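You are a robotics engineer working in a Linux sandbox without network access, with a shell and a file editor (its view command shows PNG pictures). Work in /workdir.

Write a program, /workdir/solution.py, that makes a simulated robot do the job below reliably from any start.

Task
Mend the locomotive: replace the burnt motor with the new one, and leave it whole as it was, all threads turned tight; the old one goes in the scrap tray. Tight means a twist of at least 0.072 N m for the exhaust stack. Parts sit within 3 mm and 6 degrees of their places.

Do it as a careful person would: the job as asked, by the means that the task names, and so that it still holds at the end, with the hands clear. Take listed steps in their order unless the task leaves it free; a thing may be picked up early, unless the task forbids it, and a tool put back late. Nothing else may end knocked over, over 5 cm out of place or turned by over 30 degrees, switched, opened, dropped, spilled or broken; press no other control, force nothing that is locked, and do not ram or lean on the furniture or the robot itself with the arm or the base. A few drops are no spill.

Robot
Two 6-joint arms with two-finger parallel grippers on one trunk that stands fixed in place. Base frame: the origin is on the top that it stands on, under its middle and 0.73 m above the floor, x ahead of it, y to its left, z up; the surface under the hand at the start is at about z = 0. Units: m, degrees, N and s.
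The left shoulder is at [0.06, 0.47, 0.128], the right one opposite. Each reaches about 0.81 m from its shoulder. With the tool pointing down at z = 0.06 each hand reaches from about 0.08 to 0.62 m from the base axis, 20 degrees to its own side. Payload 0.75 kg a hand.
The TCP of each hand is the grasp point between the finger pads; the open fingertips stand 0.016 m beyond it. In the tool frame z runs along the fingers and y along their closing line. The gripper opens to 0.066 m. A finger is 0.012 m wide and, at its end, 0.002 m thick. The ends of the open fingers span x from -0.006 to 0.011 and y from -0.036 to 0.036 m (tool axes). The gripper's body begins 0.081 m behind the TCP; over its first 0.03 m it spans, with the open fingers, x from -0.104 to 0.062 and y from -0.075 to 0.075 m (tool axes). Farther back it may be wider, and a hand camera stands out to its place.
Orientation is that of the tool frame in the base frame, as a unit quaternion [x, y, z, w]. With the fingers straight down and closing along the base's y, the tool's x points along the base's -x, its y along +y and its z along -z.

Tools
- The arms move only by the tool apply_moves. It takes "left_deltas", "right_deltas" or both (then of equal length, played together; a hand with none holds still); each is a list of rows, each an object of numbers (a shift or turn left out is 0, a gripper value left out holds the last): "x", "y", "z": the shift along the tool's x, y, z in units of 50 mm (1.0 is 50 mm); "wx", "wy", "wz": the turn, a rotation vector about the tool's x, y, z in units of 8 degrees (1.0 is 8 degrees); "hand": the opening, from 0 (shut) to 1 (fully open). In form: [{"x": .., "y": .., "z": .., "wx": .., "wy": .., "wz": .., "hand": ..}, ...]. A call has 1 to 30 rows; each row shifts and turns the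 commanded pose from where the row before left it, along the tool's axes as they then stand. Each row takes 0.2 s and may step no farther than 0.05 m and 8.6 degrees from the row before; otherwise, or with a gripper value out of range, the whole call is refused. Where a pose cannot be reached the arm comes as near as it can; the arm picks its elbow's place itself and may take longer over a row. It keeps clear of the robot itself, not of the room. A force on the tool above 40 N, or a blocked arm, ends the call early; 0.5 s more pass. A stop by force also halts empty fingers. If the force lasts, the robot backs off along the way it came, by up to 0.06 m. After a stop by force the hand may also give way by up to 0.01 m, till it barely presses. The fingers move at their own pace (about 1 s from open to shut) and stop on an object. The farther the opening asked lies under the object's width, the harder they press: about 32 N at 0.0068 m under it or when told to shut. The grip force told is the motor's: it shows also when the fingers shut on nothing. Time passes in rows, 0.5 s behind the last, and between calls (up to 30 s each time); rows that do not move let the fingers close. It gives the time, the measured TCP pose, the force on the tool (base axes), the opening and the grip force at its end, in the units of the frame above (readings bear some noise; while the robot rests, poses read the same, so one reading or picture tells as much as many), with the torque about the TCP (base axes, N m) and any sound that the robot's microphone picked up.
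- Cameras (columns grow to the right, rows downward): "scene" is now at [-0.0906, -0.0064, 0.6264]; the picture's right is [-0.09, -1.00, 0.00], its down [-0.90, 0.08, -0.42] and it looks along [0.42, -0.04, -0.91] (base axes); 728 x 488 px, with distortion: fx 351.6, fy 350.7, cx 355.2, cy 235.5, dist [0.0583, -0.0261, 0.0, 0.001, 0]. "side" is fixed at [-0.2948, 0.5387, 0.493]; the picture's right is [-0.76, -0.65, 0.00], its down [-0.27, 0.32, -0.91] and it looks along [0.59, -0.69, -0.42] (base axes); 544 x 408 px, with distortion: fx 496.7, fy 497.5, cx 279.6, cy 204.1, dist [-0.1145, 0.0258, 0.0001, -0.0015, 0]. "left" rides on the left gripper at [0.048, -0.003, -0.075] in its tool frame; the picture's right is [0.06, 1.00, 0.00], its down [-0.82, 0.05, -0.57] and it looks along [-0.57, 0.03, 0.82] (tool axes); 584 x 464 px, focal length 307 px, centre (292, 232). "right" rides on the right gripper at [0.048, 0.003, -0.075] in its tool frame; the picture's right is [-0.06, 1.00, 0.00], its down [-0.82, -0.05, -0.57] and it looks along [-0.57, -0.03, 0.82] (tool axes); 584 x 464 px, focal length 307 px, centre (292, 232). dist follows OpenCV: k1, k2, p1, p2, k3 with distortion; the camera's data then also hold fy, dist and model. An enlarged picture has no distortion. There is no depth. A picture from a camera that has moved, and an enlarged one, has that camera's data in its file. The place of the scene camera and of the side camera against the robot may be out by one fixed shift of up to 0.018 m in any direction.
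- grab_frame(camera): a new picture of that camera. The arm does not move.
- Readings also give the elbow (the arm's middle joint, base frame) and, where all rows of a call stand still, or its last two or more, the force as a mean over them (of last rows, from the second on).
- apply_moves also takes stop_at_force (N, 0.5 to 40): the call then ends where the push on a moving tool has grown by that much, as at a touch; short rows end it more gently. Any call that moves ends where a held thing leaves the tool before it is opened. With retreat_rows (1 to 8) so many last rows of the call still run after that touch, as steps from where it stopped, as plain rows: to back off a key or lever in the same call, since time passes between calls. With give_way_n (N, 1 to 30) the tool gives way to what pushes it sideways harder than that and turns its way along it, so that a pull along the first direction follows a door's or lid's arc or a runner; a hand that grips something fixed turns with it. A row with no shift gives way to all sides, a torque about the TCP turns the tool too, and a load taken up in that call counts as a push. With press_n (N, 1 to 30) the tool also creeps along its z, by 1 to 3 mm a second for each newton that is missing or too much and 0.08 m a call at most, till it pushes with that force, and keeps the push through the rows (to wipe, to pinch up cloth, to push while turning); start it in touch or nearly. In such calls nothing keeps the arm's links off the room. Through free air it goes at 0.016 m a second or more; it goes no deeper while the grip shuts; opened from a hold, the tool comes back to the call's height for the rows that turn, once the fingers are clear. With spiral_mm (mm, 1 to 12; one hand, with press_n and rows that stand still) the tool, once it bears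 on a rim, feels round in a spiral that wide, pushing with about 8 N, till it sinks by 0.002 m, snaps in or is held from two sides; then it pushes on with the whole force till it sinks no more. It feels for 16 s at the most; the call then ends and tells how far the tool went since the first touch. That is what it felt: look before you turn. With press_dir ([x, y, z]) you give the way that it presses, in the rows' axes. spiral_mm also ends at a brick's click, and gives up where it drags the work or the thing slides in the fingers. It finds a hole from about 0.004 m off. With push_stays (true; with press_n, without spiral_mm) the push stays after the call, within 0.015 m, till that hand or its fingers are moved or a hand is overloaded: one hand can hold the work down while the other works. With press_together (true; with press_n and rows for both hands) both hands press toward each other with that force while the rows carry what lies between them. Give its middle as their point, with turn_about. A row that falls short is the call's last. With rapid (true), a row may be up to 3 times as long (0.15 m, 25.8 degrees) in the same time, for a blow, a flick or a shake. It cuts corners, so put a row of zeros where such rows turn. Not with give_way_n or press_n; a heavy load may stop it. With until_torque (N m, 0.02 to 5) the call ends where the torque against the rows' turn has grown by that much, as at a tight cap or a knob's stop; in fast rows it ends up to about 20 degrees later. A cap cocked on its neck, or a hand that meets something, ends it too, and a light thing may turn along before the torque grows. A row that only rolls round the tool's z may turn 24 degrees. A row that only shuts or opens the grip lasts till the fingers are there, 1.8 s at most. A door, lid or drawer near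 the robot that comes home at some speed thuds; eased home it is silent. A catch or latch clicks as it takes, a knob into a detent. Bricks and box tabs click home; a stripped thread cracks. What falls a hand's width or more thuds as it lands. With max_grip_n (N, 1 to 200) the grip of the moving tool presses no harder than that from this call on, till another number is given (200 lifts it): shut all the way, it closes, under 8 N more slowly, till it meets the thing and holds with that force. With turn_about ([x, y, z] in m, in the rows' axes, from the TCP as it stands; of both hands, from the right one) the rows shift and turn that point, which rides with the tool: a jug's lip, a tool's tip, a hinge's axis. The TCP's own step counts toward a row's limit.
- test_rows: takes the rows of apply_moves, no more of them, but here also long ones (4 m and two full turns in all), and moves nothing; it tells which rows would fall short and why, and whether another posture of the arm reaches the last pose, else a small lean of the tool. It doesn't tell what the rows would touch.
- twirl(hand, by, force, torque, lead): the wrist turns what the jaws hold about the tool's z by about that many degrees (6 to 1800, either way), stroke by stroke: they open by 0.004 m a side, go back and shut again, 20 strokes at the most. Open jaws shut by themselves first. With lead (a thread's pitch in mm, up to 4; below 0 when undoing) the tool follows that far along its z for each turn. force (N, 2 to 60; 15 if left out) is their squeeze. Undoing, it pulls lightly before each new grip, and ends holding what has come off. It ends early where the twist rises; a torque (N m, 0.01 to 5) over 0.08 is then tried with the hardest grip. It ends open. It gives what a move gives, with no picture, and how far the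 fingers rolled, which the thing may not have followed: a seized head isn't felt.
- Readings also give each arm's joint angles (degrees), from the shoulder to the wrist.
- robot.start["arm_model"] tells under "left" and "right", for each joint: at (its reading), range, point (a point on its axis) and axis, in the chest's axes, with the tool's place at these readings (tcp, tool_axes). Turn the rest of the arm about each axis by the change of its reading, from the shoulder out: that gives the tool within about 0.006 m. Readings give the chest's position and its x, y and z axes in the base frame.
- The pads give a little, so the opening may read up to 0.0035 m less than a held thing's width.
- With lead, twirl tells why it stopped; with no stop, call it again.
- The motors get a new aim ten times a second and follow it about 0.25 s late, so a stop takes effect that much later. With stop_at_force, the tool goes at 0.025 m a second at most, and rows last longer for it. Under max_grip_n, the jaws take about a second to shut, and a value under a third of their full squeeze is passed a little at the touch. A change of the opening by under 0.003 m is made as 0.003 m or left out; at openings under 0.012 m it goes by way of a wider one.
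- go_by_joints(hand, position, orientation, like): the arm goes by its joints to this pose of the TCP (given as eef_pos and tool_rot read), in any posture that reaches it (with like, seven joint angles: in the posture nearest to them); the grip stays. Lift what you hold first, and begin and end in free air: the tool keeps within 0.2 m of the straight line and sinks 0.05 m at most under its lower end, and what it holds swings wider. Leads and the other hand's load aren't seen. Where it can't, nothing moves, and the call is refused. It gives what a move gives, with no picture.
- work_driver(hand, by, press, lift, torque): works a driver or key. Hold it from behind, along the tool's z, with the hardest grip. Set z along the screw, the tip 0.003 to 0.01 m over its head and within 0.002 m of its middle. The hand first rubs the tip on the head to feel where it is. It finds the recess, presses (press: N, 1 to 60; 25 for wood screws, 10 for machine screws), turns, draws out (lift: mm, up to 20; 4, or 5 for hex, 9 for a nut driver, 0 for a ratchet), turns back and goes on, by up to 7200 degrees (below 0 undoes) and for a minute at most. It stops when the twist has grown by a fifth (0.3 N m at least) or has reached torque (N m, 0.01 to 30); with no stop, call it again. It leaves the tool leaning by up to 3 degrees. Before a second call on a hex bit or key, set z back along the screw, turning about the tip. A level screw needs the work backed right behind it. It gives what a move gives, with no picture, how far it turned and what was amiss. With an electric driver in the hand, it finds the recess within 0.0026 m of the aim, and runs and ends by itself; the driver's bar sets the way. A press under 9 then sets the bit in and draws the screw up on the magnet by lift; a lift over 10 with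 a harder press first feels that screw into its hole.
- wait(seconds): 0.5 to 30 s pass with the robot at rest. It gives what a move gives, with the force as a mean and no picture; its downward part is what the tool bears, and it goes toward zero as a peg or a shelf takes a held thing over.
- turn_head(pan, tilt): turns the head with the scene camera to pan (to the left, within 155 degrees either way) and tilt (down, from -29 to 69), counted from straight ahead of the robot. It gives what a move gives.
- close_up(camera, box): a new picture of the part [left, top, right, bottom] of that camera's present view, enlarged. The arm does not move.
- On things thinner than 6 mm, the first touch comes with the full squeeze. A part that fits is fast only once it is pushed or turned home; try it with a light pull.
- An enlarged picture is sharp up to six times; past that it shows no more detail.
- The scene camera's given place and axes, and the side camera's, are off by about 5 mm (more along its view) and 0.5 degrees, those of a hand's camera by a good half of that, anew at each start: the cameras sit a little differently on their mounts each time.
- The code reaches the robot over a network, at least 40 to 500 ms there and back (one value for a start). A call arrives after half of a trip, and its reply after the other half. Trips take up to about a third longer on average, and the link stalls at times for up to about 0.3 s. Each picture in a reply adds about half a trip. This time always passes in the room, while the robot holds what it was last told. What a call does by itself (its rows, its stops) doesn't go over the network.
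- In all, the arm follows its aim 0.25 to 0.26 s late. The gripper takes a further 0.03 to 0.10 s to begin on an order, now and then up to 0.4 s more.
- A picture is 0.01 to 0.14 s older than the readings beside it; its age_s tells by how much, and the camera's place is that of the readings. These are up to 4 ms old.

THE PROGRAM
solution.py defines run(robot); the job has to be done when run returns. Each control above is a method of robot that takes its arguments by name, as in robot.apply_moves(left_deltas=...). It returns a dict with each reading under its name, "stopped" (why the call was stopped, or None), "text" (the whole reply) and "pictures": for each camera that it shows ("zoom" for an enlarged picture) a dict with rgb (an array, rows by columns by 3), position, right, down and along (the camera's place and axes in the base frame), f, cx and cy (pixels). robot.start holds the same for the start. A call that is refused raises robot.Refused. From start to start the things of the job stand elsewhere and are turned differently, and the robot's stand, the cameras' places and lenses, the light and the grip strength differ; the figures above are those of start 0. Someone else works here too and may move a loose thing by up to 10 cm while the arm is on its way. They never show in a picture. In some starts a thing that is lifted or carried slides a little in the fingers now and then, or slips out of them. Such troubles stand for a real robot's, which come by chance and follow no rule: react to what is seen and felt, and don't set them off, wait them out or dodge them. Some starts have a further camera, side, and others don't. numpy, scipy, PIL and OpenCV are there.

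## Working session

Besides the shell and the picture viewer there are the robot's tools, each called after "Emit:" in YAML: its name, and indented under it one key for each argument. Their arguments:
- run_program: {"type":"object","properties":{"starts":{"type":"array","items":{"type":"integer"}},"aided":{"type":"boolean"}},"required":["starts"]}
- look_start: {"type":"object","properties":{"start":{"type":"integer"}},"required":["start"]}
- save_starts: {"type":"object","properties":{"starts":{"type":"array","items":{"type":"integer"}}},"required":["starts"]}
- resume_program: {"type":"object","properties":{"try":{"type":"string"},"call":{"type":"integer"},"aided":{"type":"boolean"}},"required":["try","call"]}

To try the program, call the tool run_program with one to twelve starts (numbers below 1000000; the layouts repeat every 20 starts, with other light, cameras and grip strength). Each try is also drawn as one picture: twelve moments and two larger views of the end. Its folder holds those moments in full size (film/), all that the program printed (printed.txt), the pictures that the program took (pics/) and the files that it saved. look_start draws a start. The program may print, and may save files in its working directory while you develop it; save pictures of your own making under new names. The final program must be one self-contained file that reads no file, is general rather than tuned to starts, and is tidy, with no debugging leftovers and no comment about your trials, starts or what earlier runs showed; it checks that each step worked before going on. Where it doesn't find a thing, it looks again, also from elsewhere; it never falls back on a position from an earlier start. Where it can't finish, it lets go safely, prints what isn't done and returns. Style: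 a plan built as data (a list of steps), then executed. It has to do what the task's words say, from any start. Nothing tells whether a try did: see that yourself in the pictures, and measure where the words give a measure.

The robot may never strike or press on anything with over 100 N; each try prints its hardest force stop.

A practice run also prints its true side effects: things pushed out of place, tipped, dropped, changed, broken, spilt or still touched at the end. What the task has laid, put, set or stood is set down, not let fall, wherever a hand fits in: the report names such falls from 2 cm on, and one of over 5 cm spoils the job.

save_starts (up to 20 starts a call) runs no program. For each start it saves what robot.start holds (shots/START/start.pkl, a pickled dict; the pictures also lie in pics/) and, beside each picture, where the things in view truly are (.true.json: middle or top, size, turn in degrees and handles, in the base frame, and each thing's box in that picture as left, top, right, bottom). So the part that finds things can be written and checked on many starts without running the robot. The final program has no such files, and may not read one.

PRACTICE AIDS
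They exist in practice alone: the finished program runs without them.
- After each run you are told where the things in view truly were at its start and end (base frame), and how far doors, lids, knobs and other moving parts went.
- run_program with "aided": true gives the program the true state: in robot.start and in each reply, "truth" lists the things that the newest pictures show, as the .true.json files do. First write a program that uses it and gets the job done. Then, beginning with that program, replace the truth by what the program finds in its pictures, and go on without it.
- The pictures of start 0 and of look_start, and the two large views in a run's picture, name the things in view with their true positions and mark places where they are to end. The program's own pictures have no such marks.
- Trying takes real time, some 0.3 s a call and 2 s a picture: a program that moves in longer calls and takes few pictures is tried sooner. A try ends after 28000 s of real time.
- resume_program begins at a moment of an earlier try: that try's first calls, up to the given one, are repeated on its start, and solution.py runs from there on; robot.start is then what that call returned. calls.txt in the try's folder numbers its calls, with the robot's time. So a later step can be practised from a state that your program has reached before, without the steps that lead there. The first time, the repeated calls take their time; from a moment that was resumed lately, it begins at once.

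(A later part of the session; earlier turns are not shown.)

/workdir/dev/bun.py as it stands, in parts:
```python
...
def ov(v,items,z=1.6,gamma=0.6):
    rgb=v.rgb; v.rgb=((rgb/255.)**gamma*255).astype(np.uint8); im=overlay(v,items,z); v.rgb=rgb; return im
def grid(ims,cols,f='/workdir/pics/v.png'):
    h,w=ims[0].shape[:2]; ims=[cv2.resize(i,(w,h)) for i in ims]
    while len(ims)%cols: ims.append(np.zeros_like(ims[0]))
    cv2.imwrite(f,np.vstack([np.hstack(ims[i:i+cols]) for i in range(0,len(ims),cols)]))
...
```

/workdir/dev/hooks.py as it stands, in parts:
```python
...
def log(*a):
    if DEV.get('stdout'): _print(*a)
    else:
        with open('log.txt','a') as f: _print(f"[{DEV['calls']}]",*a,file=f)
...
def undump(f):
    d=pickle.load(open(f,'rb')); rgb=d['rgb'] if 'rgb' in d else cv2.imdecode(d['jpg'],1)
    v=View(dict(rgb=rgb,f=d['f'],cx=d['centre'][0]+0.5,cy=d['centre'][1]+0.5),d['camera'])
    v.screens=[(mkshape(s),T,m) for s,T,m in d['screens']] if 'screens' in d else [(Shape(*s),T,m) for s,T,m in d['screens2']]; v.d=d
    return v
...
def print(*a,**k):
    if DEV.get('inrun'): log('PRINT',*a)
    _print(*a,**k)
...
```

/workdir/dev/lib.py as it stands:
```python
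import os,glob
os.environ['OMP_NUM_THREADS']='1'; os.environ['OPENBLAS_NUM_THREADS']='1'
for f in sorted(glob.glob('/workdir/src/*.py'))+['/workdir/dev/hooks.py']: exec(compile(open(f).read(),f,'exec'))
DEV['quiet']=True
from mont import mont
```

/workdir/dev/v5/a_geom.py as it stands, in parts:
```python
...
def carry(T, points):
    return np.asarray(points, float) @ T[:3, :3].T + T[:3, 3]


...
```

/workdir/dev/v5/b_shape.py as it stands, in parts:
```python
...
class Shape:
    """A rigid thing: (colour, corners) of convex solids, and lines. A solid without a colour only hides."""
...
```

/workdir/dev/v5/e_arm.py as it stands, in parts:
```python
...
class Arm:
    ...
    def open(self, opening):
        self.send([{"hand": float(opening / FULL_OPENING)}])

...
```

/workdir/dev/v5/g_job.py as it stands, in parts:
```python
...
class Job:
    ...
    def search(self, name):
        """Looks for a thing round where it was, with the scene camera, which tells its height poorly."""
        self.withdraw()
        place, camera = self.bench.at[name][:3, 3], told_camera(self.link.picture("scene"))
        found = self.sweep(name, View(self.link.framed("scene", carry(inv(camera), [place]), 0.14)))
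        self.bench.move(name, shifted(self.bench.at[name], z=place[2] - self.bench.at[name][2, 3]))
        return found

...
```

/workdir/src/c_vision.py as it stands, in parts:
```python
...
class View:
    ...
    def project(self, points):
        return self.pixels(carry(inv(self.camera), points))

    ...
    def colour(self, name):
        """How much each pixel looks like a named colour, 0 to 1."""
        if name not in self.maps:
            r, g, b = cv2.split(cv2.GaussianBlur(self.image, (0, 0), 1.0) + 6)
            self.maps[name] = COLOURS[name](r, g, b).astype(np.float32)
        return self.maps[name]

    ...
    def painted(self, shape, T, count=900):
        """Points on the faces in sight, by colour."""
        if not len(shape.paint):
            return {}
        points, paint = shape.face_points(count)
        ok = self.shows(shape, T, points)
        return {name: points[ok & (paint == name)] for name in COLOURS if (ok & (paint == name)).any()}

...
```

View /workdir/pics/v.png

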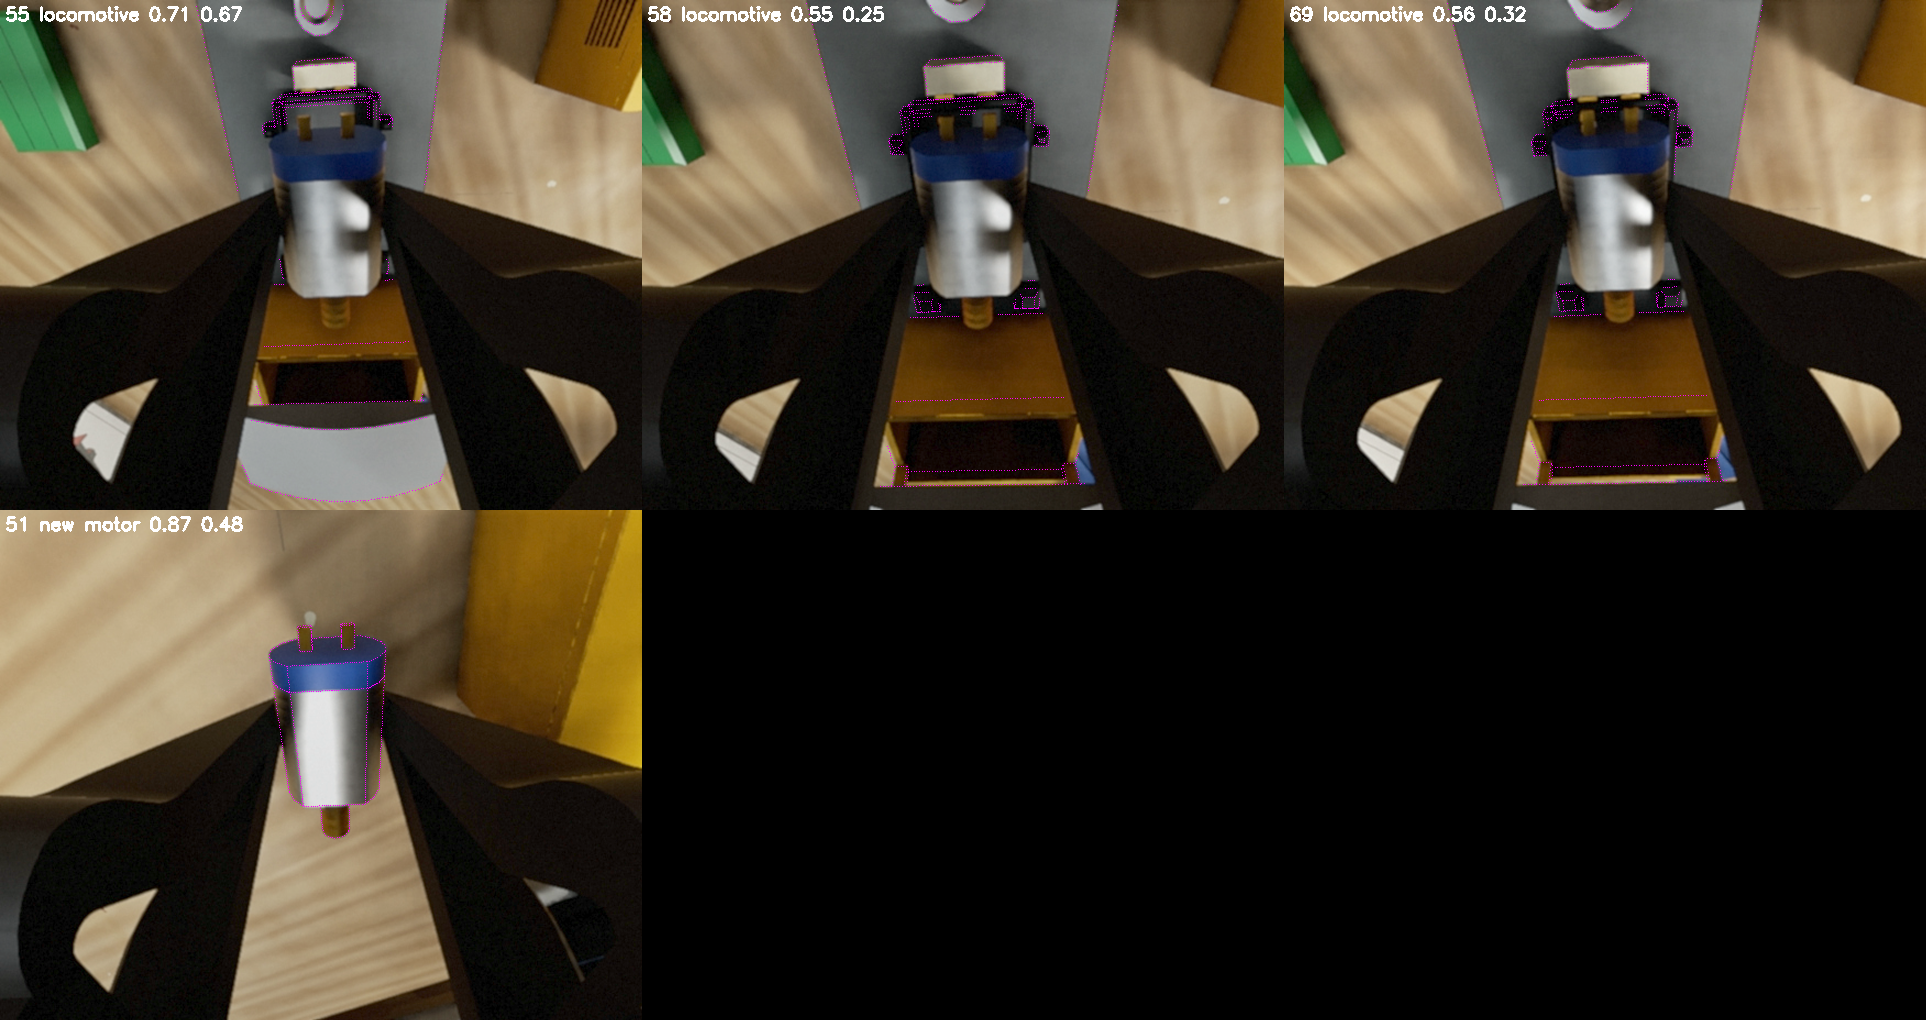

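```bash
cd /workdir/dev; cat > t60.py <<'E'
from bun import *
for run,n in (('039_start43',55),('039_start43',58),('039_start43',69)):
    v=undump(f'/workdir/runs/{run}/L{n:03d}.pkl'); d=v.d; m=Shape(*d['shape']); T=d['fit'][0]
    for name,P in v.painted(m,T).items():
        uv=v.project(carry(T,P)).round().astype(int)
        rgb=v.image[uv[:,1],uv[:,0]]; c=v.colour(name)[uv[:,1],uv[:,0]]
        print(n,name,len(P),np.percentile(rgb,[10,50,90],axis=0).round().tolist(),c.mean().round(2))
E
python t60.py; cd ..; python - <<'E'
import glob,re,collections
rows=[]
for f in glob.glob('runs/03[4-9]_*/log.txt'):
    for l in open(f):
        m=re.search(r'L(\d+) l (\w+) s=([\d.]+) c=([\d.]+) v=([\d.]+) (BAD )?d=\[([^\]]*)\]',l)
        if m:
            d=[float(x) for x in m[7].split()]
            rows.append((f[5:16],int(m[1]),m[2],float(m[3]),float(m[4]),float(m[5]),bool(m[6]),max(map(abs,d[:3]))))
print(len(rows))
near=[r for r in rows if r[7]<1.6 and r[3]>0.3 and (r[3]+0.5*r[4]<0.82 or r[4]<0.3 or r[3]<0.46) and '039_start45' not in r[0] and '039_start51' not in r[0]]
c=collections.Counter((r[0],r[2]) for r in near)
for k in sorted(c):
    rr=[r for r in near if (r[0],r[2])==k]
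    print(k,c[k],[(r[1],r[3],r[4],'BAD' if r[6] else '') for r in rr[:4]])
E
```

```text
55 yellow 45 [[2.0, 1.0, 0.0], [15.0, 4.0, 1.0], [72.0, 35.0, 2.0]] 0.34
55 pale 65 [[97.0, 97.0, 89.0], [130.0, 134.0, 132.0], [135.0, 137.0, 137.0]] 0.9
58 yellow 65 [[3.0, 1.0, 0.0], [11.0, 3.0, 1.0], [60.0, 31.0, 2.0]] 0.24
58 pale 5 [[18.0, 14.0, 10.0], [35.0, 29.0, 22.0], [129.0, 122.0, 104.0]] 0.38
69 yellow 65 [[5.0, 1.0, 0.0], [14.0, 5.0, 1.0], [73.0, 37.0, 2.0]] 0.32
69 pale 7 [[22.0, 18.0, 13.0], [29.0, 25.0, 20.0], [153.0, 147.0, 126.0]] 0.29
5751
('035_start7/', 'stack') 5 [(127, 0.36, 0.8, 'BAD'), (133, 0.33, 0.86, 'BAD'), (139, 0.36, 0.95, 'BAD'), (151, 0.32, 0.89, 'BAD')]
('036_start32', 'locomot') 1 [(111, 0.32, 1.0, 'BAD')]
('036_start32', 'motor') 3 [(52, 0.83, 0.29, ''), (53, 0.9, 0.25, ''), (54, 0.9, 0.25, '')]
('038_start10', 'clip') 1 [(77, 0.43, 1.0, '')]
('039_start41', 'stack') 1 [(133, 0.42, 0.92, '')]
('039_start43', 'locomot') 6 [(58, 0.55, 0.25, 'BAD'), (69, 0.56, 0.32, 'BAD'), (104, 0.57, 0.28, 'BAD'), (115, 0.55, 0.25, 'BAD')]
```

```bash
cd /workdir; cat src/d_things.py; cat dev/bun.py dev/lib.py | head -80
```

```text
# --------------------------------------------------------------------------------- things

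LOCO, TRAY, REST = "locomotive", "scrap tray", "motor rest"
STACK, BONNET, BATTERY, CLIP = "exhaust stack", "engine bonnet", "battery pack", "motor clip"
OLD_MOTOR, NEW_MOTOR = "burnt motor", "new motor"


def fingers(width):
    """What the fingers hide from the hand's camera, in the tool's frame."""
    blade = np.array([[10.3, 0, 16.2], [0, 0, 16.2], [10.3, 2, 16.2], [0, 2, 16.2], [16.2, 16, -15], [-12, 16, -15],
                      [-23.5, 6, -48], [-23.5, 30, -48], [16, 6, -20]])
    carriage = np.array([[16.2, 8, -15], [16.2, 17, -15], [27, 4, -50], [27, 45, -50], [0, 4, -70], [0, 45, -70],
                         [-20, 6, -45], [29, 4, -62], [29, 45, -62]])
    apart = [0, width / 2 / MM, 0]
    return Shape(coloured(None, both_sides(blade + apart, carriage + apart)))


def finger_edges(width):
    line = np.array([[15.75, 15.95, -15], [10.05, 1.72, 16], [10.05, -0.13, 16], [0.05, -0.13, 16], [-20.55, 5.6, -40]])
    return Shape([], both_sides(line + [0, width / 2 / MM, 0]))


def chassis():
    roof = [(40 * u, 111 - 7 * u * u) for u in np.linspace(-1, 1, 9)] + [(40, 102), (-40, 102)]
    pillars = both_sides(box(-92, -87, 32, 37, 76.5, 102), box(-45, -40, 32, 37, 76.5, 102))
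    cab = [box(-92, -40, -37, 37, 38, 76.5)] + pillars
    guides = both_ends(bevelled(10.5, 14.5, 18, 22.5, 38, 46.1, 1.5))
    cradle = (both_sides(bevelled(-22, 22, 14.5, 18, 38, 46.1, 1.2), *guides)
              + both_ends(bevelled(20, 23.3, -15.6, 15.6, 38, 44.4, 1.2)))
    blocks = both_sides(*both_ends(bevelled(48, 58.5, 15, 24.5, 38, 45, 2.5)))
    post = [lathe(68, (5, 38), (5, 80)), lathe(68, (2.9, 80), (2.9, 95.5), (1.9, 98))]
    return Shape(coloured("grey", [box(-95, 95, -38, 38, 33.5, 38)] + post) + coloured("yellow", cab)
                 + coloured("pale", [prism(-95, -39, roof), box(48, 55, -9, 9, 38, 54)])
                 + coloured("red", both_ends(box(95, 99, -38, 38, 12, 38)))
                 + coloured("black", both_ends(box(99, 108, -9, 9, 20, 31)))
                 + coloured("dark", cradle, [22, 0, 0]) + coloured("dark", blocks, [26, 0, 0]))


def motor(can, cap):
    flank = np.linspace(-1, 1, 7) * np.arcsin(11 / 14)
    body = [(side * 14 * np.cos(a), 11 + 14 * np.sin(a)) for side in (1, -1) for a in flank]
    worm = [(4.6 * np.cos(a), 11 + 4.6 * np.sin(a)) for a in np.arange(16) * np.pi / 8]
    return Shape([(can, prism(-20, 14, body)), (cap, prism(14, 20, body))]
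                 + coloured("brass", [prism(-40, -23.6, worm)] + both_sides(box(20, 25.4, 3.5, 6.5, 10, 12))))


def clip():
    sides = both_sides(bevelled(-27.8, 27.8, 16.5, 20.1, 26, 30.5, 1.2), box(-10, 10, 18.5, 22.4, 0, 23))
    ends = both_ends(bevelled(26.5, 30.1, -20.1, 20.1, 26, 30.5, 1.2))
    return Shape(coloured("pale", [box(-30.1, 30.1, -22.5, 22.5, 23, 26)] + sides + ends))


def bonnet():
    hole = lathe(42, (4.3, 54.1))
    rim = np.array([[59, 25, -0.1], [59, -25, -0.1], [-59, -25, -0.1], [-59, 25, -0.1]])
    grille = np.array([[62.1, 20, 7], [62.1, -20, 7], [62.1, -20, 47], [62.1, 20, 47]])
    louvres = [np.array([[x - 10, 28.5, z], [x + 10, 28.5, z]]) for x in (-36, 0, 36) for z in (25.7, 41.9)]
    return Shape([("yellow", box(-62, 62, -28, 28, 0, 54))],
                 [np.vstack([ring, ring[:1]]) for ring in (hole, rim, grille)] + both_sides(*louvres))


SHAPES = {
    LOCO: chassis(),
    TRAY: Shape(coloured("red", [box(-62.5, 62.5, -47.2, 47.2, 0, 4)] + both_sides(box(-65, 65, 47.2, 49.7, 0, 26))
                         + both_ends(box(62.5, 65, -49.7, 49.7, 0, 26)))),
    REST: Shape(coloured("blue", [box(-55, 55, -35, 35, 0, 6)] + both_sides(box(-30, 30, 17, 23, 6, 10)))),
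    STACK: Shape(coloured("black", [lathe(0, (9.7, 0), (9.7, 19), (5, 22.3)), lathe(0, (5, 22.3), (5, 36))])),
    BONNET: bonnet(),
    BATTERY: Shape([("green", np.vstack([box(-26, 26, -16, 16, 2, 14), box(-24, 24, -14, 14, 0, 16)]))],
                   both_sides(*[np.array([[-24, y, 16.1], [24, y, 16.1]]) for y in (5.0, 5.6)])),
    CLIP: clip(),
    OLD_MOTOR: motor("black", "black"),
    NEW_MOTOR: motor("pale", "blue"),
}


Grip = namedtuple("Grip", "pose width")
Part = namedtuple("Part", "seat grip squeeze entry proud leeway")


def locomotive_part(seat, grip, width, squeeze, entry, proud, leeway=(6, 5, 6, 6)):
    """Where a part sits in the locomotive, how it is held, how far over its seat it meets its guides,
    how far over it it may stand once it is in them, and how far it may be out of place in the fingers."""
    return Part(pose(np.array(seat) * MM), Grip(pose(np.array(grip) * MM, pointing_down(180)), width * MM),
                squeeze, entry * MM, proud * MM, spread(*leeway))


PARTS = {
    STACK: locomotive_part(seat=(68, 0, 92), grip=(0, 0, 21), width=19.4, squeeze=30, entry=6, proud=4.4,
                           leeway=(1.8, 5, 2.5, 90)),
    BONNET: locomotive_part(seat=(26, 0, 38), grip=(-2, 0, 44), width=56, squeeze=22, entry=9, proud=3.5),
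    BATTERY: locomotive_part(seat=(22, 0, 64), grip=(-3, 0, 22), width=32, squeeze=20, entry=4.5, proud=2.2),
    CLIP: locomotive_part(seat=(22, 0, 38), grip=(-3, 0, 32), width=45, squeeze=32, entry=8, proud=3.5),
    OLD_MOTOR: locomotive_part(seat=(22, 0, 38), grip=(-3, 0, 25.5), width=28, squeeze=22, entry=6.4, proud=4.1),
    NEW_MOTOR: locomotive_part(seat=(22, 0, 38), grip=(-3, 0, 25.5), width=28, squeeze=22, entry=6.4, proud=4.1),
}
BUILD = (NEW_MOTOR, CLIP, BATTERY, BONNET, STACK)
ALIKE_AT_BOTH_ENDS = (TRAY, REST, BATTERY, CLIP)
THREAD_LENGTH = 5 * MM

# How a part is dealt with once it has fallen. spot: its most telling colour and the radius of that.
# rests: the sides that it can lie on, the best first, each group with how far off it may be let go.
# pinches: the line that the fingers close along, the width there, how doubtful that hold is, and
# points between the pads. twins: the turns that leave the part as it was.
Loose = namedtuple("Loose", "spot rests pinches twins", defaults=[[np.eye(3)]])
X, Y, Z = np.eye(3)


def lattice(xs, ys, zs):
    return list(product(xs, ys, zs))


def loose_motor(spot):
    can = lattice((-13, 0, 13), [0], [11])
    rim = lattice([0], (-12.5, 12.5), [11]) + lattice([0], (-8, 0, 8), (1.8, 20.2))
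    pinches = [(spin("x", roll) @ Y, 28, 0, can) for roll in (0, 20, -20, 40, -40)]
    pinches += [(Z, 22, 0, can), (X, 40, 1.5, rim)]
    rolled = [spin("x", roll) @ -Z for roll in (53, -53, 127, -127)]
    return Loose(spot, [(24, -Z, Z), (8, *rolled), (8, Y, -Y)], pinches, [np.eye(3), spin("x", 180)])


LOOSE = {
    STACK: Loose(("sooty", 9 * MM), [(12, -Z), (44, X, -X)],
                 [(Y, 19.4, 0, [(0, 0, 6), (0, 0, 13)]), (Y, 10, 1, [(0, 0, 31)]), (Z, 36, 1, [(0, 0, 18)])],
                 [spin("z", turn) for turn in range(0, 360, 15)]),
    BONNET: Loose(("yellow", 28 * MM), [(20, -Z), (8, X, -X), (20, Y, -Y), (20, Z)],
                  [(Y, 56, 0, lattice((-52, -26, 0, 26, 52), [0], (12, 42))),
                   (Z, 54, 0.3, lattice((-52, -26, 0, 26, 52), (-20, 20), [27]))]),
    BATTERY: Loose(("green", 14 * MM), [(40, -Z), (8, X, -X, Y, -Y), (40, Z)],
                   [(Y, 32, 0, lattice((-19, 0, 19), [0], (6, 10))), (X, 52, 0, lattice([0], (-10, 0, 10), (6, 10))),
                    (Z, 16, 0, lattice((-18, 0, 18), (-8, 8), [8]))]),
    CLIP: Loose(("white", 16 * MM), [(12, -Z), (36, spin("y", 49) @ -Z, spin("y", -49) @ -Z), (8, Y, -Y), (40, Z)],
                [(Y, 45, 0, [(0, 0, 9), (0, 0, 18)]), (Y, 45, 1.5, lattice((-22, 22), [0], [24.5])),
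                 (X, 60, 0.8, lattice([0], (-15, 0, 15), [25])), (X, 20, 0.6, lattice([0], (-20.4, 20.4), [8]))]),
    OLD_MOTOR: loose_motor(("sooty", 13 * MM)),
    NEW_MOTOR: loose_motor(("blue", 5 * MM)),
}


@cache
def locomotive(fitted):
    """The locomotive with those of its parts that can show."""
    showing = [name for name in fitted if name in (BONNET, STACK) or BONNET not in fitted]
    return joined([(SHAPES[LOCO], np.eye(4))] + [(SHAPES[name], PARTS[name].seat) for name in showing])


POLE = lathe(0, (50, 15), *[(30, z) for z in range(40, 450, 40)], sides=16) * MM


# ---------------------------------------------------------------------------------- grips

FULL_OPENING = 0.066
FINGERTIPS, PADS = pose([0, 0, 0.016]), pose([0.005, 0, 0.012])
HALF_TURN = pose(turn=spin("z", 180))
MOST_TILT, MOST_SLANT = 62, 36


def opening_for(width):
    return min(width + 12 * MM, FULL_OPENING)


def hand_boxes(opening):
    """The room that the fingers, their rail and the cameras' boom take, in the tool's frame."""
    half = opening / 2 / MM
    return [box(-12, 17, -half - 16, half + 16, -15, 16) * MM, box(-24, 30, -half - 32, half + 32, -48, -15) * MM,
            box(-40, 40, -77, 77, -250, -60) * MM, box(-104, 62, -28, 28, -250, -75) * MM]


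@cache
def hand(opening):
    return Shape(fingers(opening).solids + coloured(None, [corners / MM for corners in hand_boxes(opening)[2:]]))


def tightness(room):
    """What it costs to work with so little room; light things and the soft arm give a little."""
    return np.inf if room < -4 * MM else 0.7 * max(0, 3 - room / MM) + 5 * max(0, -room / MM)


def strain(T, width, floor=0.0):
    """What it costs to have the hand lean as it does at T, so near the floor."""
    tilt = 180 - lean(T)
    if tilt > MOST_TILT or abs(T[2, 1]) > np.sin(np.radians(MOST_SLANT)):
        return np.inf
    return (tilt / 64) ** 2 + tightness((hand(opening_for(width)).corners @ T[2, :3]).min() + T[2, 3] - floor)


def way_out(T, corners):
    """The shift, along the fingers' faces and as steeply up as they allow, that takes them clear of a part."""
    way = unit(Z - T[:3, 1] * T[2, 1])
    return way * max(0.033, ((corners - (T @ FINGERTIPS)[:3, 3]) @ way).max() + 2 * MM)


def best_rest(name, grip):
    """How the hand best lays down a part held so: the cost, its pose as it is let go, and as it comes to rest."""
    shape, rests, hanging = SHAPES[name], LOOSE[name].rests, grip.pose[:3, 2]
    ways = [(3 * len(rests), hanging, hanging)]
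    for rank, (slack, *sides) in enumerate(rests):
        for side in [side for side in sides if side @ hanging > np.cos(np.radians(MOST_TILT + slack))]:
            axis = unit(np.cross(side, hanging))
            for short in range(0, slack + 1, 4):
                down = Rotation.from_rotvec(axis * np.radians(short)).apply(side)
                ways.append((3 * rank + short / slack + strain(shape.laid(down) @ grip.pose, grip.width), down, side))
    cost, down, side = min(ways, key=first)
    return cost, shape.laid(down), shape.laid(side, shape.laid(down)[:3, :3])


@cache
def grips(name):
    """(cost, grip) of the ways to hold a part: the usual one, and pinches by how near to upright they can bring it."""
    shape, usual = SHAPES[name], PARTS[name].grip
    found = [(-4, usual), (-3, Grip(HALF_TURN @ usual.pose, usual.width))]
    for line, width, doubt, points in LOOSE[name].pinches:
        for point, sign, angle in product(np.array(points) * MM, (1, -1), range(0, 360, 8)):
            grip = Grip(pose(point, swing(Y, sign * line).as_matrix() @ spin("y", angle)) @ inv(PADS), width * MM)
            if hand(grip.width + 3 * MM).distance(carry(inv(grip.pose), shape.skin(3 * MM))) > 0.4 * MM:
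                found.append((best_rest(name, grip)[0] + doubt + 6 * norm(point - shape.middle), grip))
    return found


def ways_to_take(name, T):
    """(cost, pose of the part, grip) for the grips that suit a part as it lies at T, the best first."""
    shape, ways = SHAPES[name], []
    low = lowest(T, [shape.corners])
    for twin in LOOSE[name].twins:
        lie, change = T @ shape.turned(twin), 0.01 * norm(twin - np.eye(3))
        ways += [(cost + change + strain(lie @ grip.pose, grip.width, low * (low < 0.012)), lie, grip)
                 for cost, grip in grips(name)]
    return sorted((way for way in ways if way[0] < np.inf), key=first)


from lib import *
def epts(m,eye,step):
    front=np.r_[m.planes[:,:3]@eye+m.planes[:,3]>0,True]
    a,b=front[m.edges[:,2]],front[m.edges[:,3]]
    edges=m.edges[(a!=b)|(a&b&m.sharp)]
    A,B=m.corners[edges[:,0]],m.corners[edges[:,1]]
    length=norm(unit(A-eye)-unit(B-eye),axis=1)/step+1e-9
    ends=np.cumsum(length); u=np.arange(0.5,length.sum()); k=np.searchsorted(ends,u)
    t=1-(ends[k]-u)/length[k]
    return edges[k,:2],t,A[k]+(B-A)[k]*t[:,None],unit(B-A)[k]
def bundle(geom,par,free,views,radii,sig=3.0):
    par=dict(par); nf=len(free); N=nf+6*len(views)
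    flat=lambda g: np.vstack([p for _,p in g[0]]+list(g[1]))*MM
    for R in radii:
        cache={}; st=[]
        for i,o in enumerate(views):
            a=o.get('args',())
            if a not in cache:
                m=Shape(*geom(par,*a)); cache[a]=(m,[(flat(geom({**par,k:par[k]+0.01},*a))-m.corners)/0.01 for k in free])
            m,dV=cache[a]; v,T=o['v'],o['T']; o['m']=m
            e,t,P,D=epts(m,carry(inv(T),v.camera[:3,3]),3/v.f); ok=v.shows(m,T,P); e,t,P,D=e[ok],t[ok],P[ok],D[ok]
            L=inv(v.camera)@T; C=carry(L,P); uv=v.pixels(C); n=unit(v.pixels(carry(L,P+0.1*MM*D))-uv)[:,::-1]*[-1,1]
            d,w=v.nearest_edges(uv,n,R); r=-d
            g=np.c_[n*v.f/C[:,2:],-(n*C[:,:2]).sum(1)*v.f/C[:,2]**2]@L[:3,:3]
            J=np.zeros((len(e),N)); k=nf+6*i; J[:,k:k+6]=np.c_[g,np.cross(P,g)]
            for j in range(nf): J[:,j]=((dV[j][e[:,0]]*(1-t[:,None])+dV[j][e[:,1]]*t[:,None])*g).sum(1)
            st.append((J,r,w)); good=(w>0.3)&(abs(r)<1); o['q']=(round(good.mean(),2),round(float(np.sqrt(np.mean(r[good]**2))),2))
        J,r,w=[np.concatenate(x) for x in zip(*st)]; x=np.zeros(N)
        pri=np.r_[np.full(nf,1/sig**2),np.concatenate([np.repeat(1/np.array(o.get('prior',(0.01,0.1)))**2,3) for o in views])]
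        for it in range(6):
            rr=r+J@x; sg=max(0.6,R*0.4*0.85**it); W=w/(1+(rr/sg)**2)**2/(sg*sg*4)
            H=J.T@(J*W[:,None])+np.diag(pri); x=-np.linalg.solve(H,J.T@(W*r))
        for j,k in enumerate(free): par[k]+=x[j]
        for i,o in enumerate(views): o['T']=o['T']@twist(x[nf+6*i:nf+6*i+6])
    sd=np.sqrt(np.diag(inv(H)))
    print(', '.join(f'{k}={par[k]:.2f}({sd[j]:.2f})' for j,k in enumerate(free))); print([tuple(map(float,o['q'])) for o in views])
    return par
def ov(v,items,z=1.6,gamma=0.6):
    rgb=v.rgb; v.rgb=((rgb/255.)**gamma*255).astype(np.uint8); im=overlay(v,items,z); v.rgb=rgb; return im
def grid(ims,cols,f='/workdir/pics/v.png'):
    h,w=ims[0].shape[:2]; ims=[cv2.resize(i,(w,h)) for i in ims]
    while len(ims)%cols: ims.append(np.zeros_like(ims[0]))
    cv2.imwrite(f,np.vstack([np.hstack(ims[i:i+cols]) for i in range(0,len(ims),cols)]))
def tap(x0,x1,y0,y1,z0,z1,c,h):
    x0,x1=sorted((x0,x1)); y0,y1=sorted((y0,y1))
    return np.vstack([box(x0,x1,y0,y1,z0,z1-h),box(x0+c,x1-c,y0+c,y1-c,z1,z1)[::2]])
import os,glob
os.environ['OMP_NUM_THREADS']='1'; os.environ['OPENBLAS_NUM_THREADS']='1'
for f in sorted(glob.glob('/workdir/src/*.py'))+['/workdir/dev/hooks.py']: exec(compile(open(f).read(),f,'exec'))
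DEV['quiet']=True
from mont import mont
```

```bash
cd /workdir; python - <<'E'
import glob,re,collections
import numpy as np
rows=collections.defaultdict(list)
for f in glob.glob('runs/03[3-9]_*/log.txt'):
    if '039_start45' in f: continue
    ctx='';step='';bad=False;k=0
    for l in open(f):
        m=re.search(r'=== STEP (\d+)',l)
        if m: step=int(m[1]); bad=False
        if 'PRINT' in l: bad=True
        m=re.search(r'\]   (find|search|hunt|reach_for|lift|offer|confirm|release|recover|park) ',l)
        if m: ctx=m[1];k=0
        m=re.search(r'L(\d+) ([ls]) (\w+) s=([\d.]+) c=([\d.]+) v=([\d.]+) (BAD )?d=\[([^\]]*)\]',l)
        if m and not bad:
            rows[(step,ctx,m[3],m[2])].append((float(m[4]),float(m[5]),f[5:16].rstrip('/l'),int(m[1])))
for k in sorted(rows,key=str):
    r=[x for x in rows[k] if x[0]>0.3]
    if not r: continue
    s=np.array([x[0] for x in r]); c=np.array([x[1] for x in r]); mm=s+0.5*c
    if s.min()<0.55 or c.min()<0.4 or mm.min()<0.9:
        print(k,len(r),'/',len(rows[k]),'s',np.percentile(s,[0,5,50]).round(2),'c',np.percentile(c,[0,5,50]).round(2),'m',np.percentile(mm,[0,5,50]).round(2),r[s.argmin()][2:],r[mm.argmin()][2:])
E
```

```text
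('', 'lift', 'motor', 'l') 58 / 58 s [0.7  0.71 0.85] c [0.39 0.4  0.89] m [0.92 1.04 1.22] ('034_start16', 45) ('034_start2', 13)
('', 'reach_for', 'pack', 'l') 7 / 7 s [0.81 0.85 0.98] c [0.   0.25 0.84] m [0.81 0.97 1.4 ] ('034_start8', 55) ('034_start8', 55)
(0, '', 'locomot', 's') 54 / 54 s [0.4  0.55 0.83] c [0.19 0.47 0.76] m [0.5  0.87 1.21] ('038_start10', 2) ('038_start10', 2)
(1, 'lift', 'motor', 'l') 102 / 102 s [0.68 0.78 0.9 ] c [0.37 0.41 0.65] m [0.9  0.97 1.22] ('035_start2', 13) ('035_start2', 13)
(10, 'find', 'bonnet', 'l') 250 / 251 s [0.35 0.86 0.9 ] c [0.37 0.64 0.9 ] m [0.53 1.2  1.35] ('036_start39', 102) ('036_start39', 102)
(10, 'find', 'locomot', 'l') 112 / 117 s [0.32 0.72 0.91] c [0.23 0.64 0.95] m [0.58 1.04 1.4 ] ('036_start32', 111) ('033_start14', 98)
(10, 'search', 'locomot', 's') 3 / 3 s [0.4  0.44 0.75] c [0.83 0.83 0.83] m [0.82 0.85 1.16] ('035_start1', 96) ('035_start1', 96)
(11, 'confirm', 'stack', 'l') 120 / 121 s [0.83 0.9  0.95] c [0.36 0.5  0.76] m [1.11 1.2  1.33] ('033_start14', 120) ('038_start10', 129)
(11, 'find', 'stack', 'l') 80 / 80 s [0.36 0.62 0.84] c [0.64 0.82 0.92] m [0.76 1.08 1.28] ('035_start7', 125) ('035_start7', 127)
(5, 'lift', 'clip', 'l') 100 / 100 s [0.62 0.75 0.85] c [0.25 0.83 0.96] m [0.74 1.2  1.32] ('033_start7', 36) ('033_start7', 36)
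(6, 'find', 'tray', 'l') 41 / 41 s [0.53 0.53 0.63] c [0.59 0.67 0.81] m [0.88 0.94 1.03] ('036_start34', 39) ('036_start33', 39)
(6, 'lift', 'motor', 'l') 94 / 94 s [0.5  0.55 0.81] c [0.93 0.95 0.99] m [1.   1.05 1.3 ] ('039_start43', 44) ('039_start43', 44)
(6, 'lift', 'tray', 'l') 51 / 51 s [0.43 0.47 0.57] c [0.69 0.74 0.86] m [0.84 0.88 0.98] ('038_start10', 46) ('038_start10', 46)
(7, 'find', 'locomot', 'l') 28 / 28 s [0.63 0.67 0.75] c [0.4  0.44 0.74] m [0.86 0.9  1.13] ('033_start10', 57) ('033_start13', 57)
(7, 'find', 'motor', 'l') 89 / 89 s [0.77 0.8  0.9 ] c [0.39 0.43 0.55] m [1.   1.04 1.16] ('039_start44', 48) ('035_start3', 59)
(7, 'lift', 'motor', 'l') 86 / 86 s [0.83 0.85 0.91] c [0.31 0.38 0.48] m [1.03 1.07 1.14] ('038_start10', 51) ('039_start44', 50)
(7, 'offer', 'locomot', 'l') 58 / 58 s [0.55 0.69 0.76] c [0.25 0.46 0.67] m [0.68 0.93 1.08] ('039_start43', 58) ('039_start43', 58)
(7, 'reach_for', 'motor', 'l') 45 / 46 s [0.71 0.77 0.88] c [0.36 0.37 0.46] m [0.94 0.98 1.1 ] ('039_start44', 49) ('036_start20', 49)
(8, 'confirm', 'clip', 'l') 57 / 57 s [0.43 0.52 0.69] c [0.93 0.96 0.99] m [0.93 1.02 1.18] ('038_start10', 77) ('038_start10', 77)
(8, 'find', 'clip', 'l') 92 / 92 s [0.61 0.67 0.82] c [0.5  0.88 0.96] m [0.86 1.16 1.28] ('033_start7', 57) ('033_start7', 57)
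(8, 'reach_for', 'clip', 'l') 47 / 47 s [0.53 0.71 0.8 ] c [0.42 0.88 0.95] m [0.74 1.17 1.27] ('033_start7', 58) ('033_start7', 58)
```

```bash
cd /workdir/dev; cat > lv2.py <<'E'
"""view logged fits from several runs: lv2.py run:n run:n"""
from bun import *
import sys
ims=[]
for a in sys.argv[1:]:
    run,n=a.split(':')
    v=undump(f'/workdir/runs/{run}/L{int(n):03d}.pkl'); d=v.d; m=Shape(*d['shape'])
    im=ov(v,[(m,d['fit'][0])],1.1 if v.size[0]<600 else 0.9,0.8); cv2.putText(im,f"{a} {d['name_']} {d['fit'][1]:.2f} {d['fit'][2]:.2f}",(5,20),0,0.6,(255,255,255),2); ims.append(im)
grid(ims,min(3,len(ims)))
E
python lv2.py 038_start10:77 033_start7:36 034_start8:55 036_start39:102 033_start14:98 036_start32:53; cd ..; grep -B3 -A3 'L102' runs/036_start39/log.txt | cut -c1-170;  grep -B3 -A3 'L036' runs/033_start7/log.txt | cut -c1-170
```

```text
[348] === STEP 10 fit the bonnet sim 826.9 real 1230 pics 63
[348]   choose engine bonnet right w 56 pt [ 3. -0. 32.] tool down [-0.02 -0.01  1.  ] part down [-0.02  0.01 -1.  ] rest [-0. -0. -1.] usual
[348]   find right engine bonnet
[350]    L102 l bonnet s=0.35 c=0.37 v=3.5 BAD d=[ -0.5 -36.7  -0.2   0.1   0.2   0.7] T[ 291 -169   27]y-119t0
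[351]    L103 s bonnet s=0.93 c=0.91 v=1.4 d=[ 295.4 -174.    -0.3    0.     0.  -119.4] T[ 291 -169   27]y-119t0
[353]    L104 l bonnet s=0.92 c=0.84 v=2.5 d=[-1.7  0.7 -0.   0.1  0.4  0. ] T[ 291 -169   27]y-119t0
[353]   choose engine bonnet right w 56 pt [ 3. -0. 32.] tool down [0.01 0.   1.  ] part down [ 0.01 -0.   -1.  ] rest [-0. -0. -1.] usual
[158]    L035 l locomot s=0.86 c=0.66 v=0.20 d=[ 0.  -0.2  0.1 -0.1 -0.  -0. ] T[222 -57  56]y-120t0
[158]    over_seat 8.4 [ 0.3 -0.3  8.4 -0.2 -0.1  0. ]
[158]   lift right
[160]    L036 l clip s=0.62 c=0.25 v=0.79 BAD d=[-0.2  0.1 -0.1  0.   0.   0. ] T[210 -76  79]y-120t0
[160]    L037 l clip s=0.63 c=0.25 v=0.79 d=[-0.2  0.1 -0.1  0.   0.   0. ] T[210 -76  79]y-120t0
[160] PRINT Trying to pull off the motor clip: the motor clip does not show in the fingers.
[160]   recover rightTraceback (most recent call last):
  File "/workdir/dev/lv2.py", line 7, in <module>
    v=undump(f'/workdir/runs/{run}/L{int(n):03d}.pkl'); d=v.d; m=Shape(*d['shape'])
  File "/workdir/dev/hooks.py", line 51, in undump
    d=pickle.load(open(f,'rb')); rgb=d['rgb'] if 'rgb' in d else cv2.imdecode(d['jpg'],1)
                  ~~~~^^^^^^^^
FileNotFoundError: [Errno 2] No such file or directory: '/workdir/runs/038_start10/L077.pkl'
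```

View /workdir/pics/v.png

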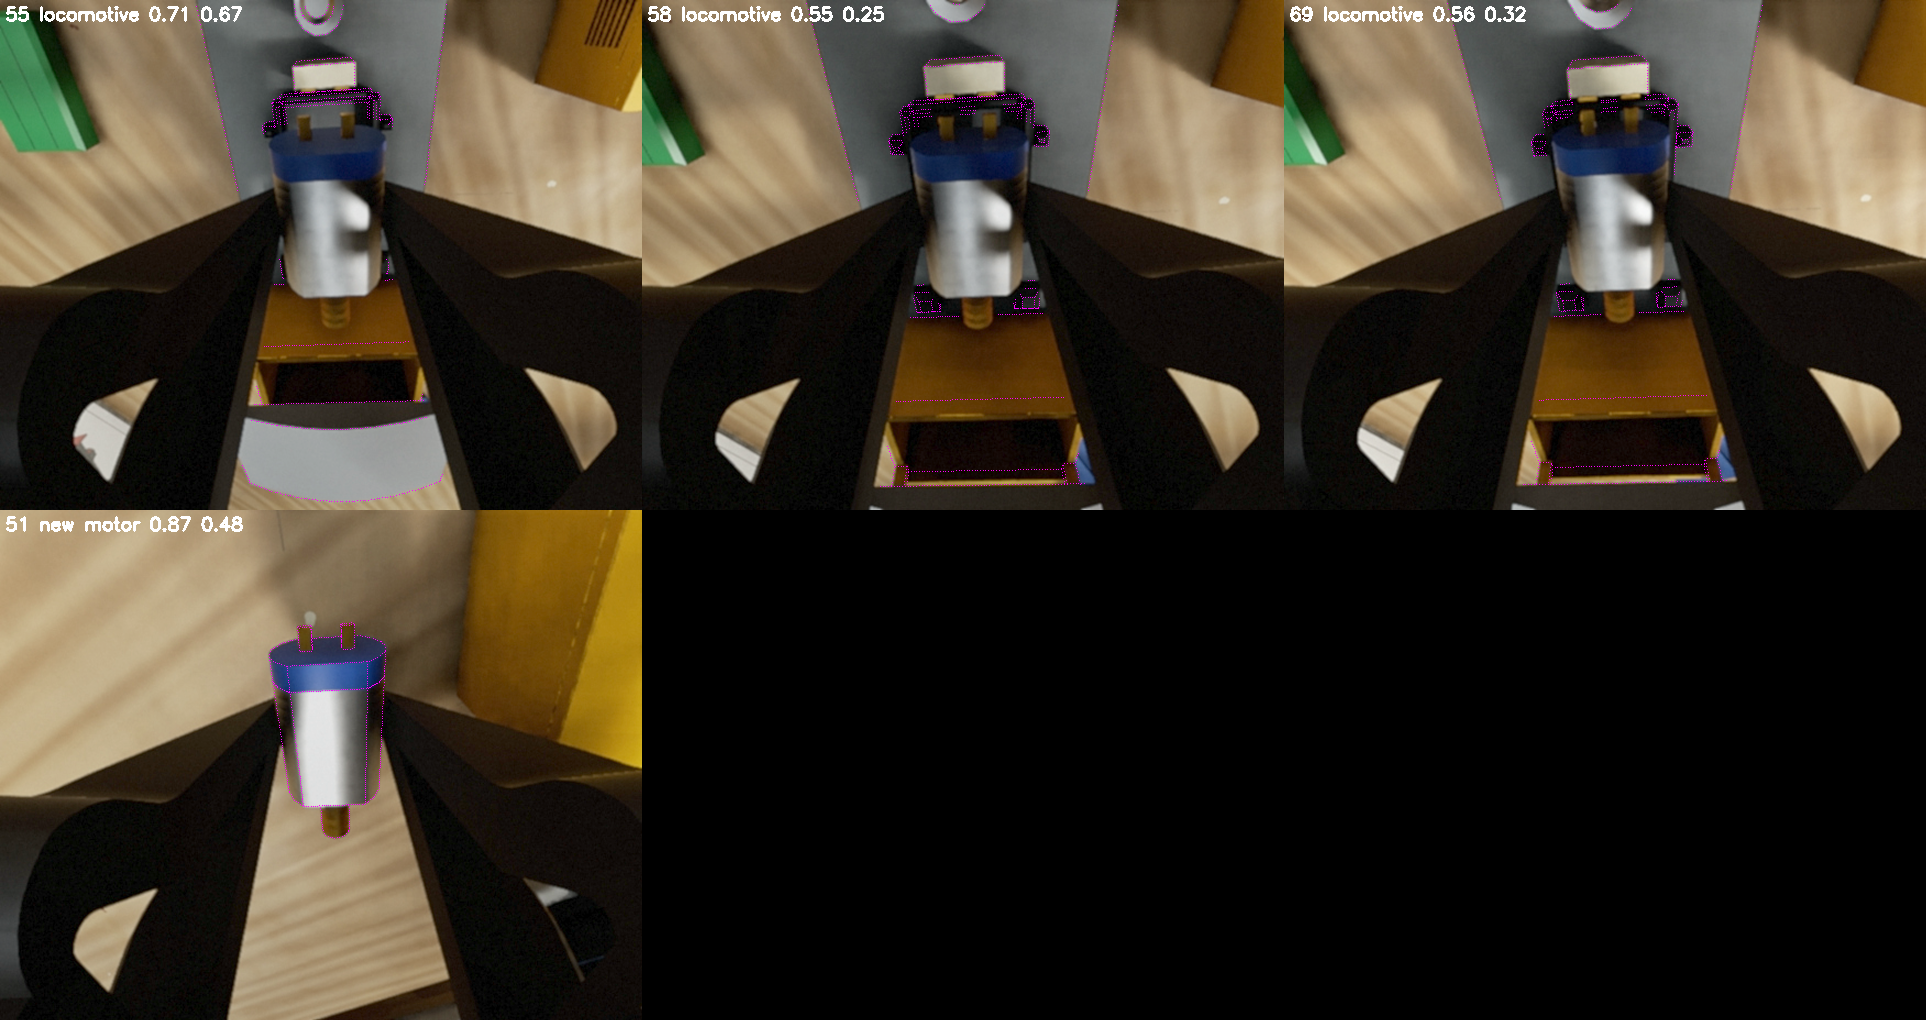

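```bash
cd /workdir; ls -d runs/038_* ; grep -l 'L077 l clip s=0.43' runs/038_*/log.txt; grep -l 'L098 l locomot' runs/033_start14*/log.txt; grep 'L098' runs/033_start14/log.txt | cut -c1-150; cd dev; R=$(grep -l 'L077 l clip s=0.43' ../runs/038_*/log.txt | cut -d/ -f3); python lv2.py $R:77 033_start7:36 034_start8:55 033_start14:98 036_start32:53 039_start43:44
```

```text
runs/038_start102
runs/038_start108
runs/038_start111
runs/038_start120
runs/038_start108/log.txt
runs/033_start14/log.txt
[354]    L098 l locomot s=0.46 c=0.23 v=0.00 BAD d=[ 0.1 -0.1 -0.1 -0.  -0.   0. ] T[219   0  56]y-155t0
```

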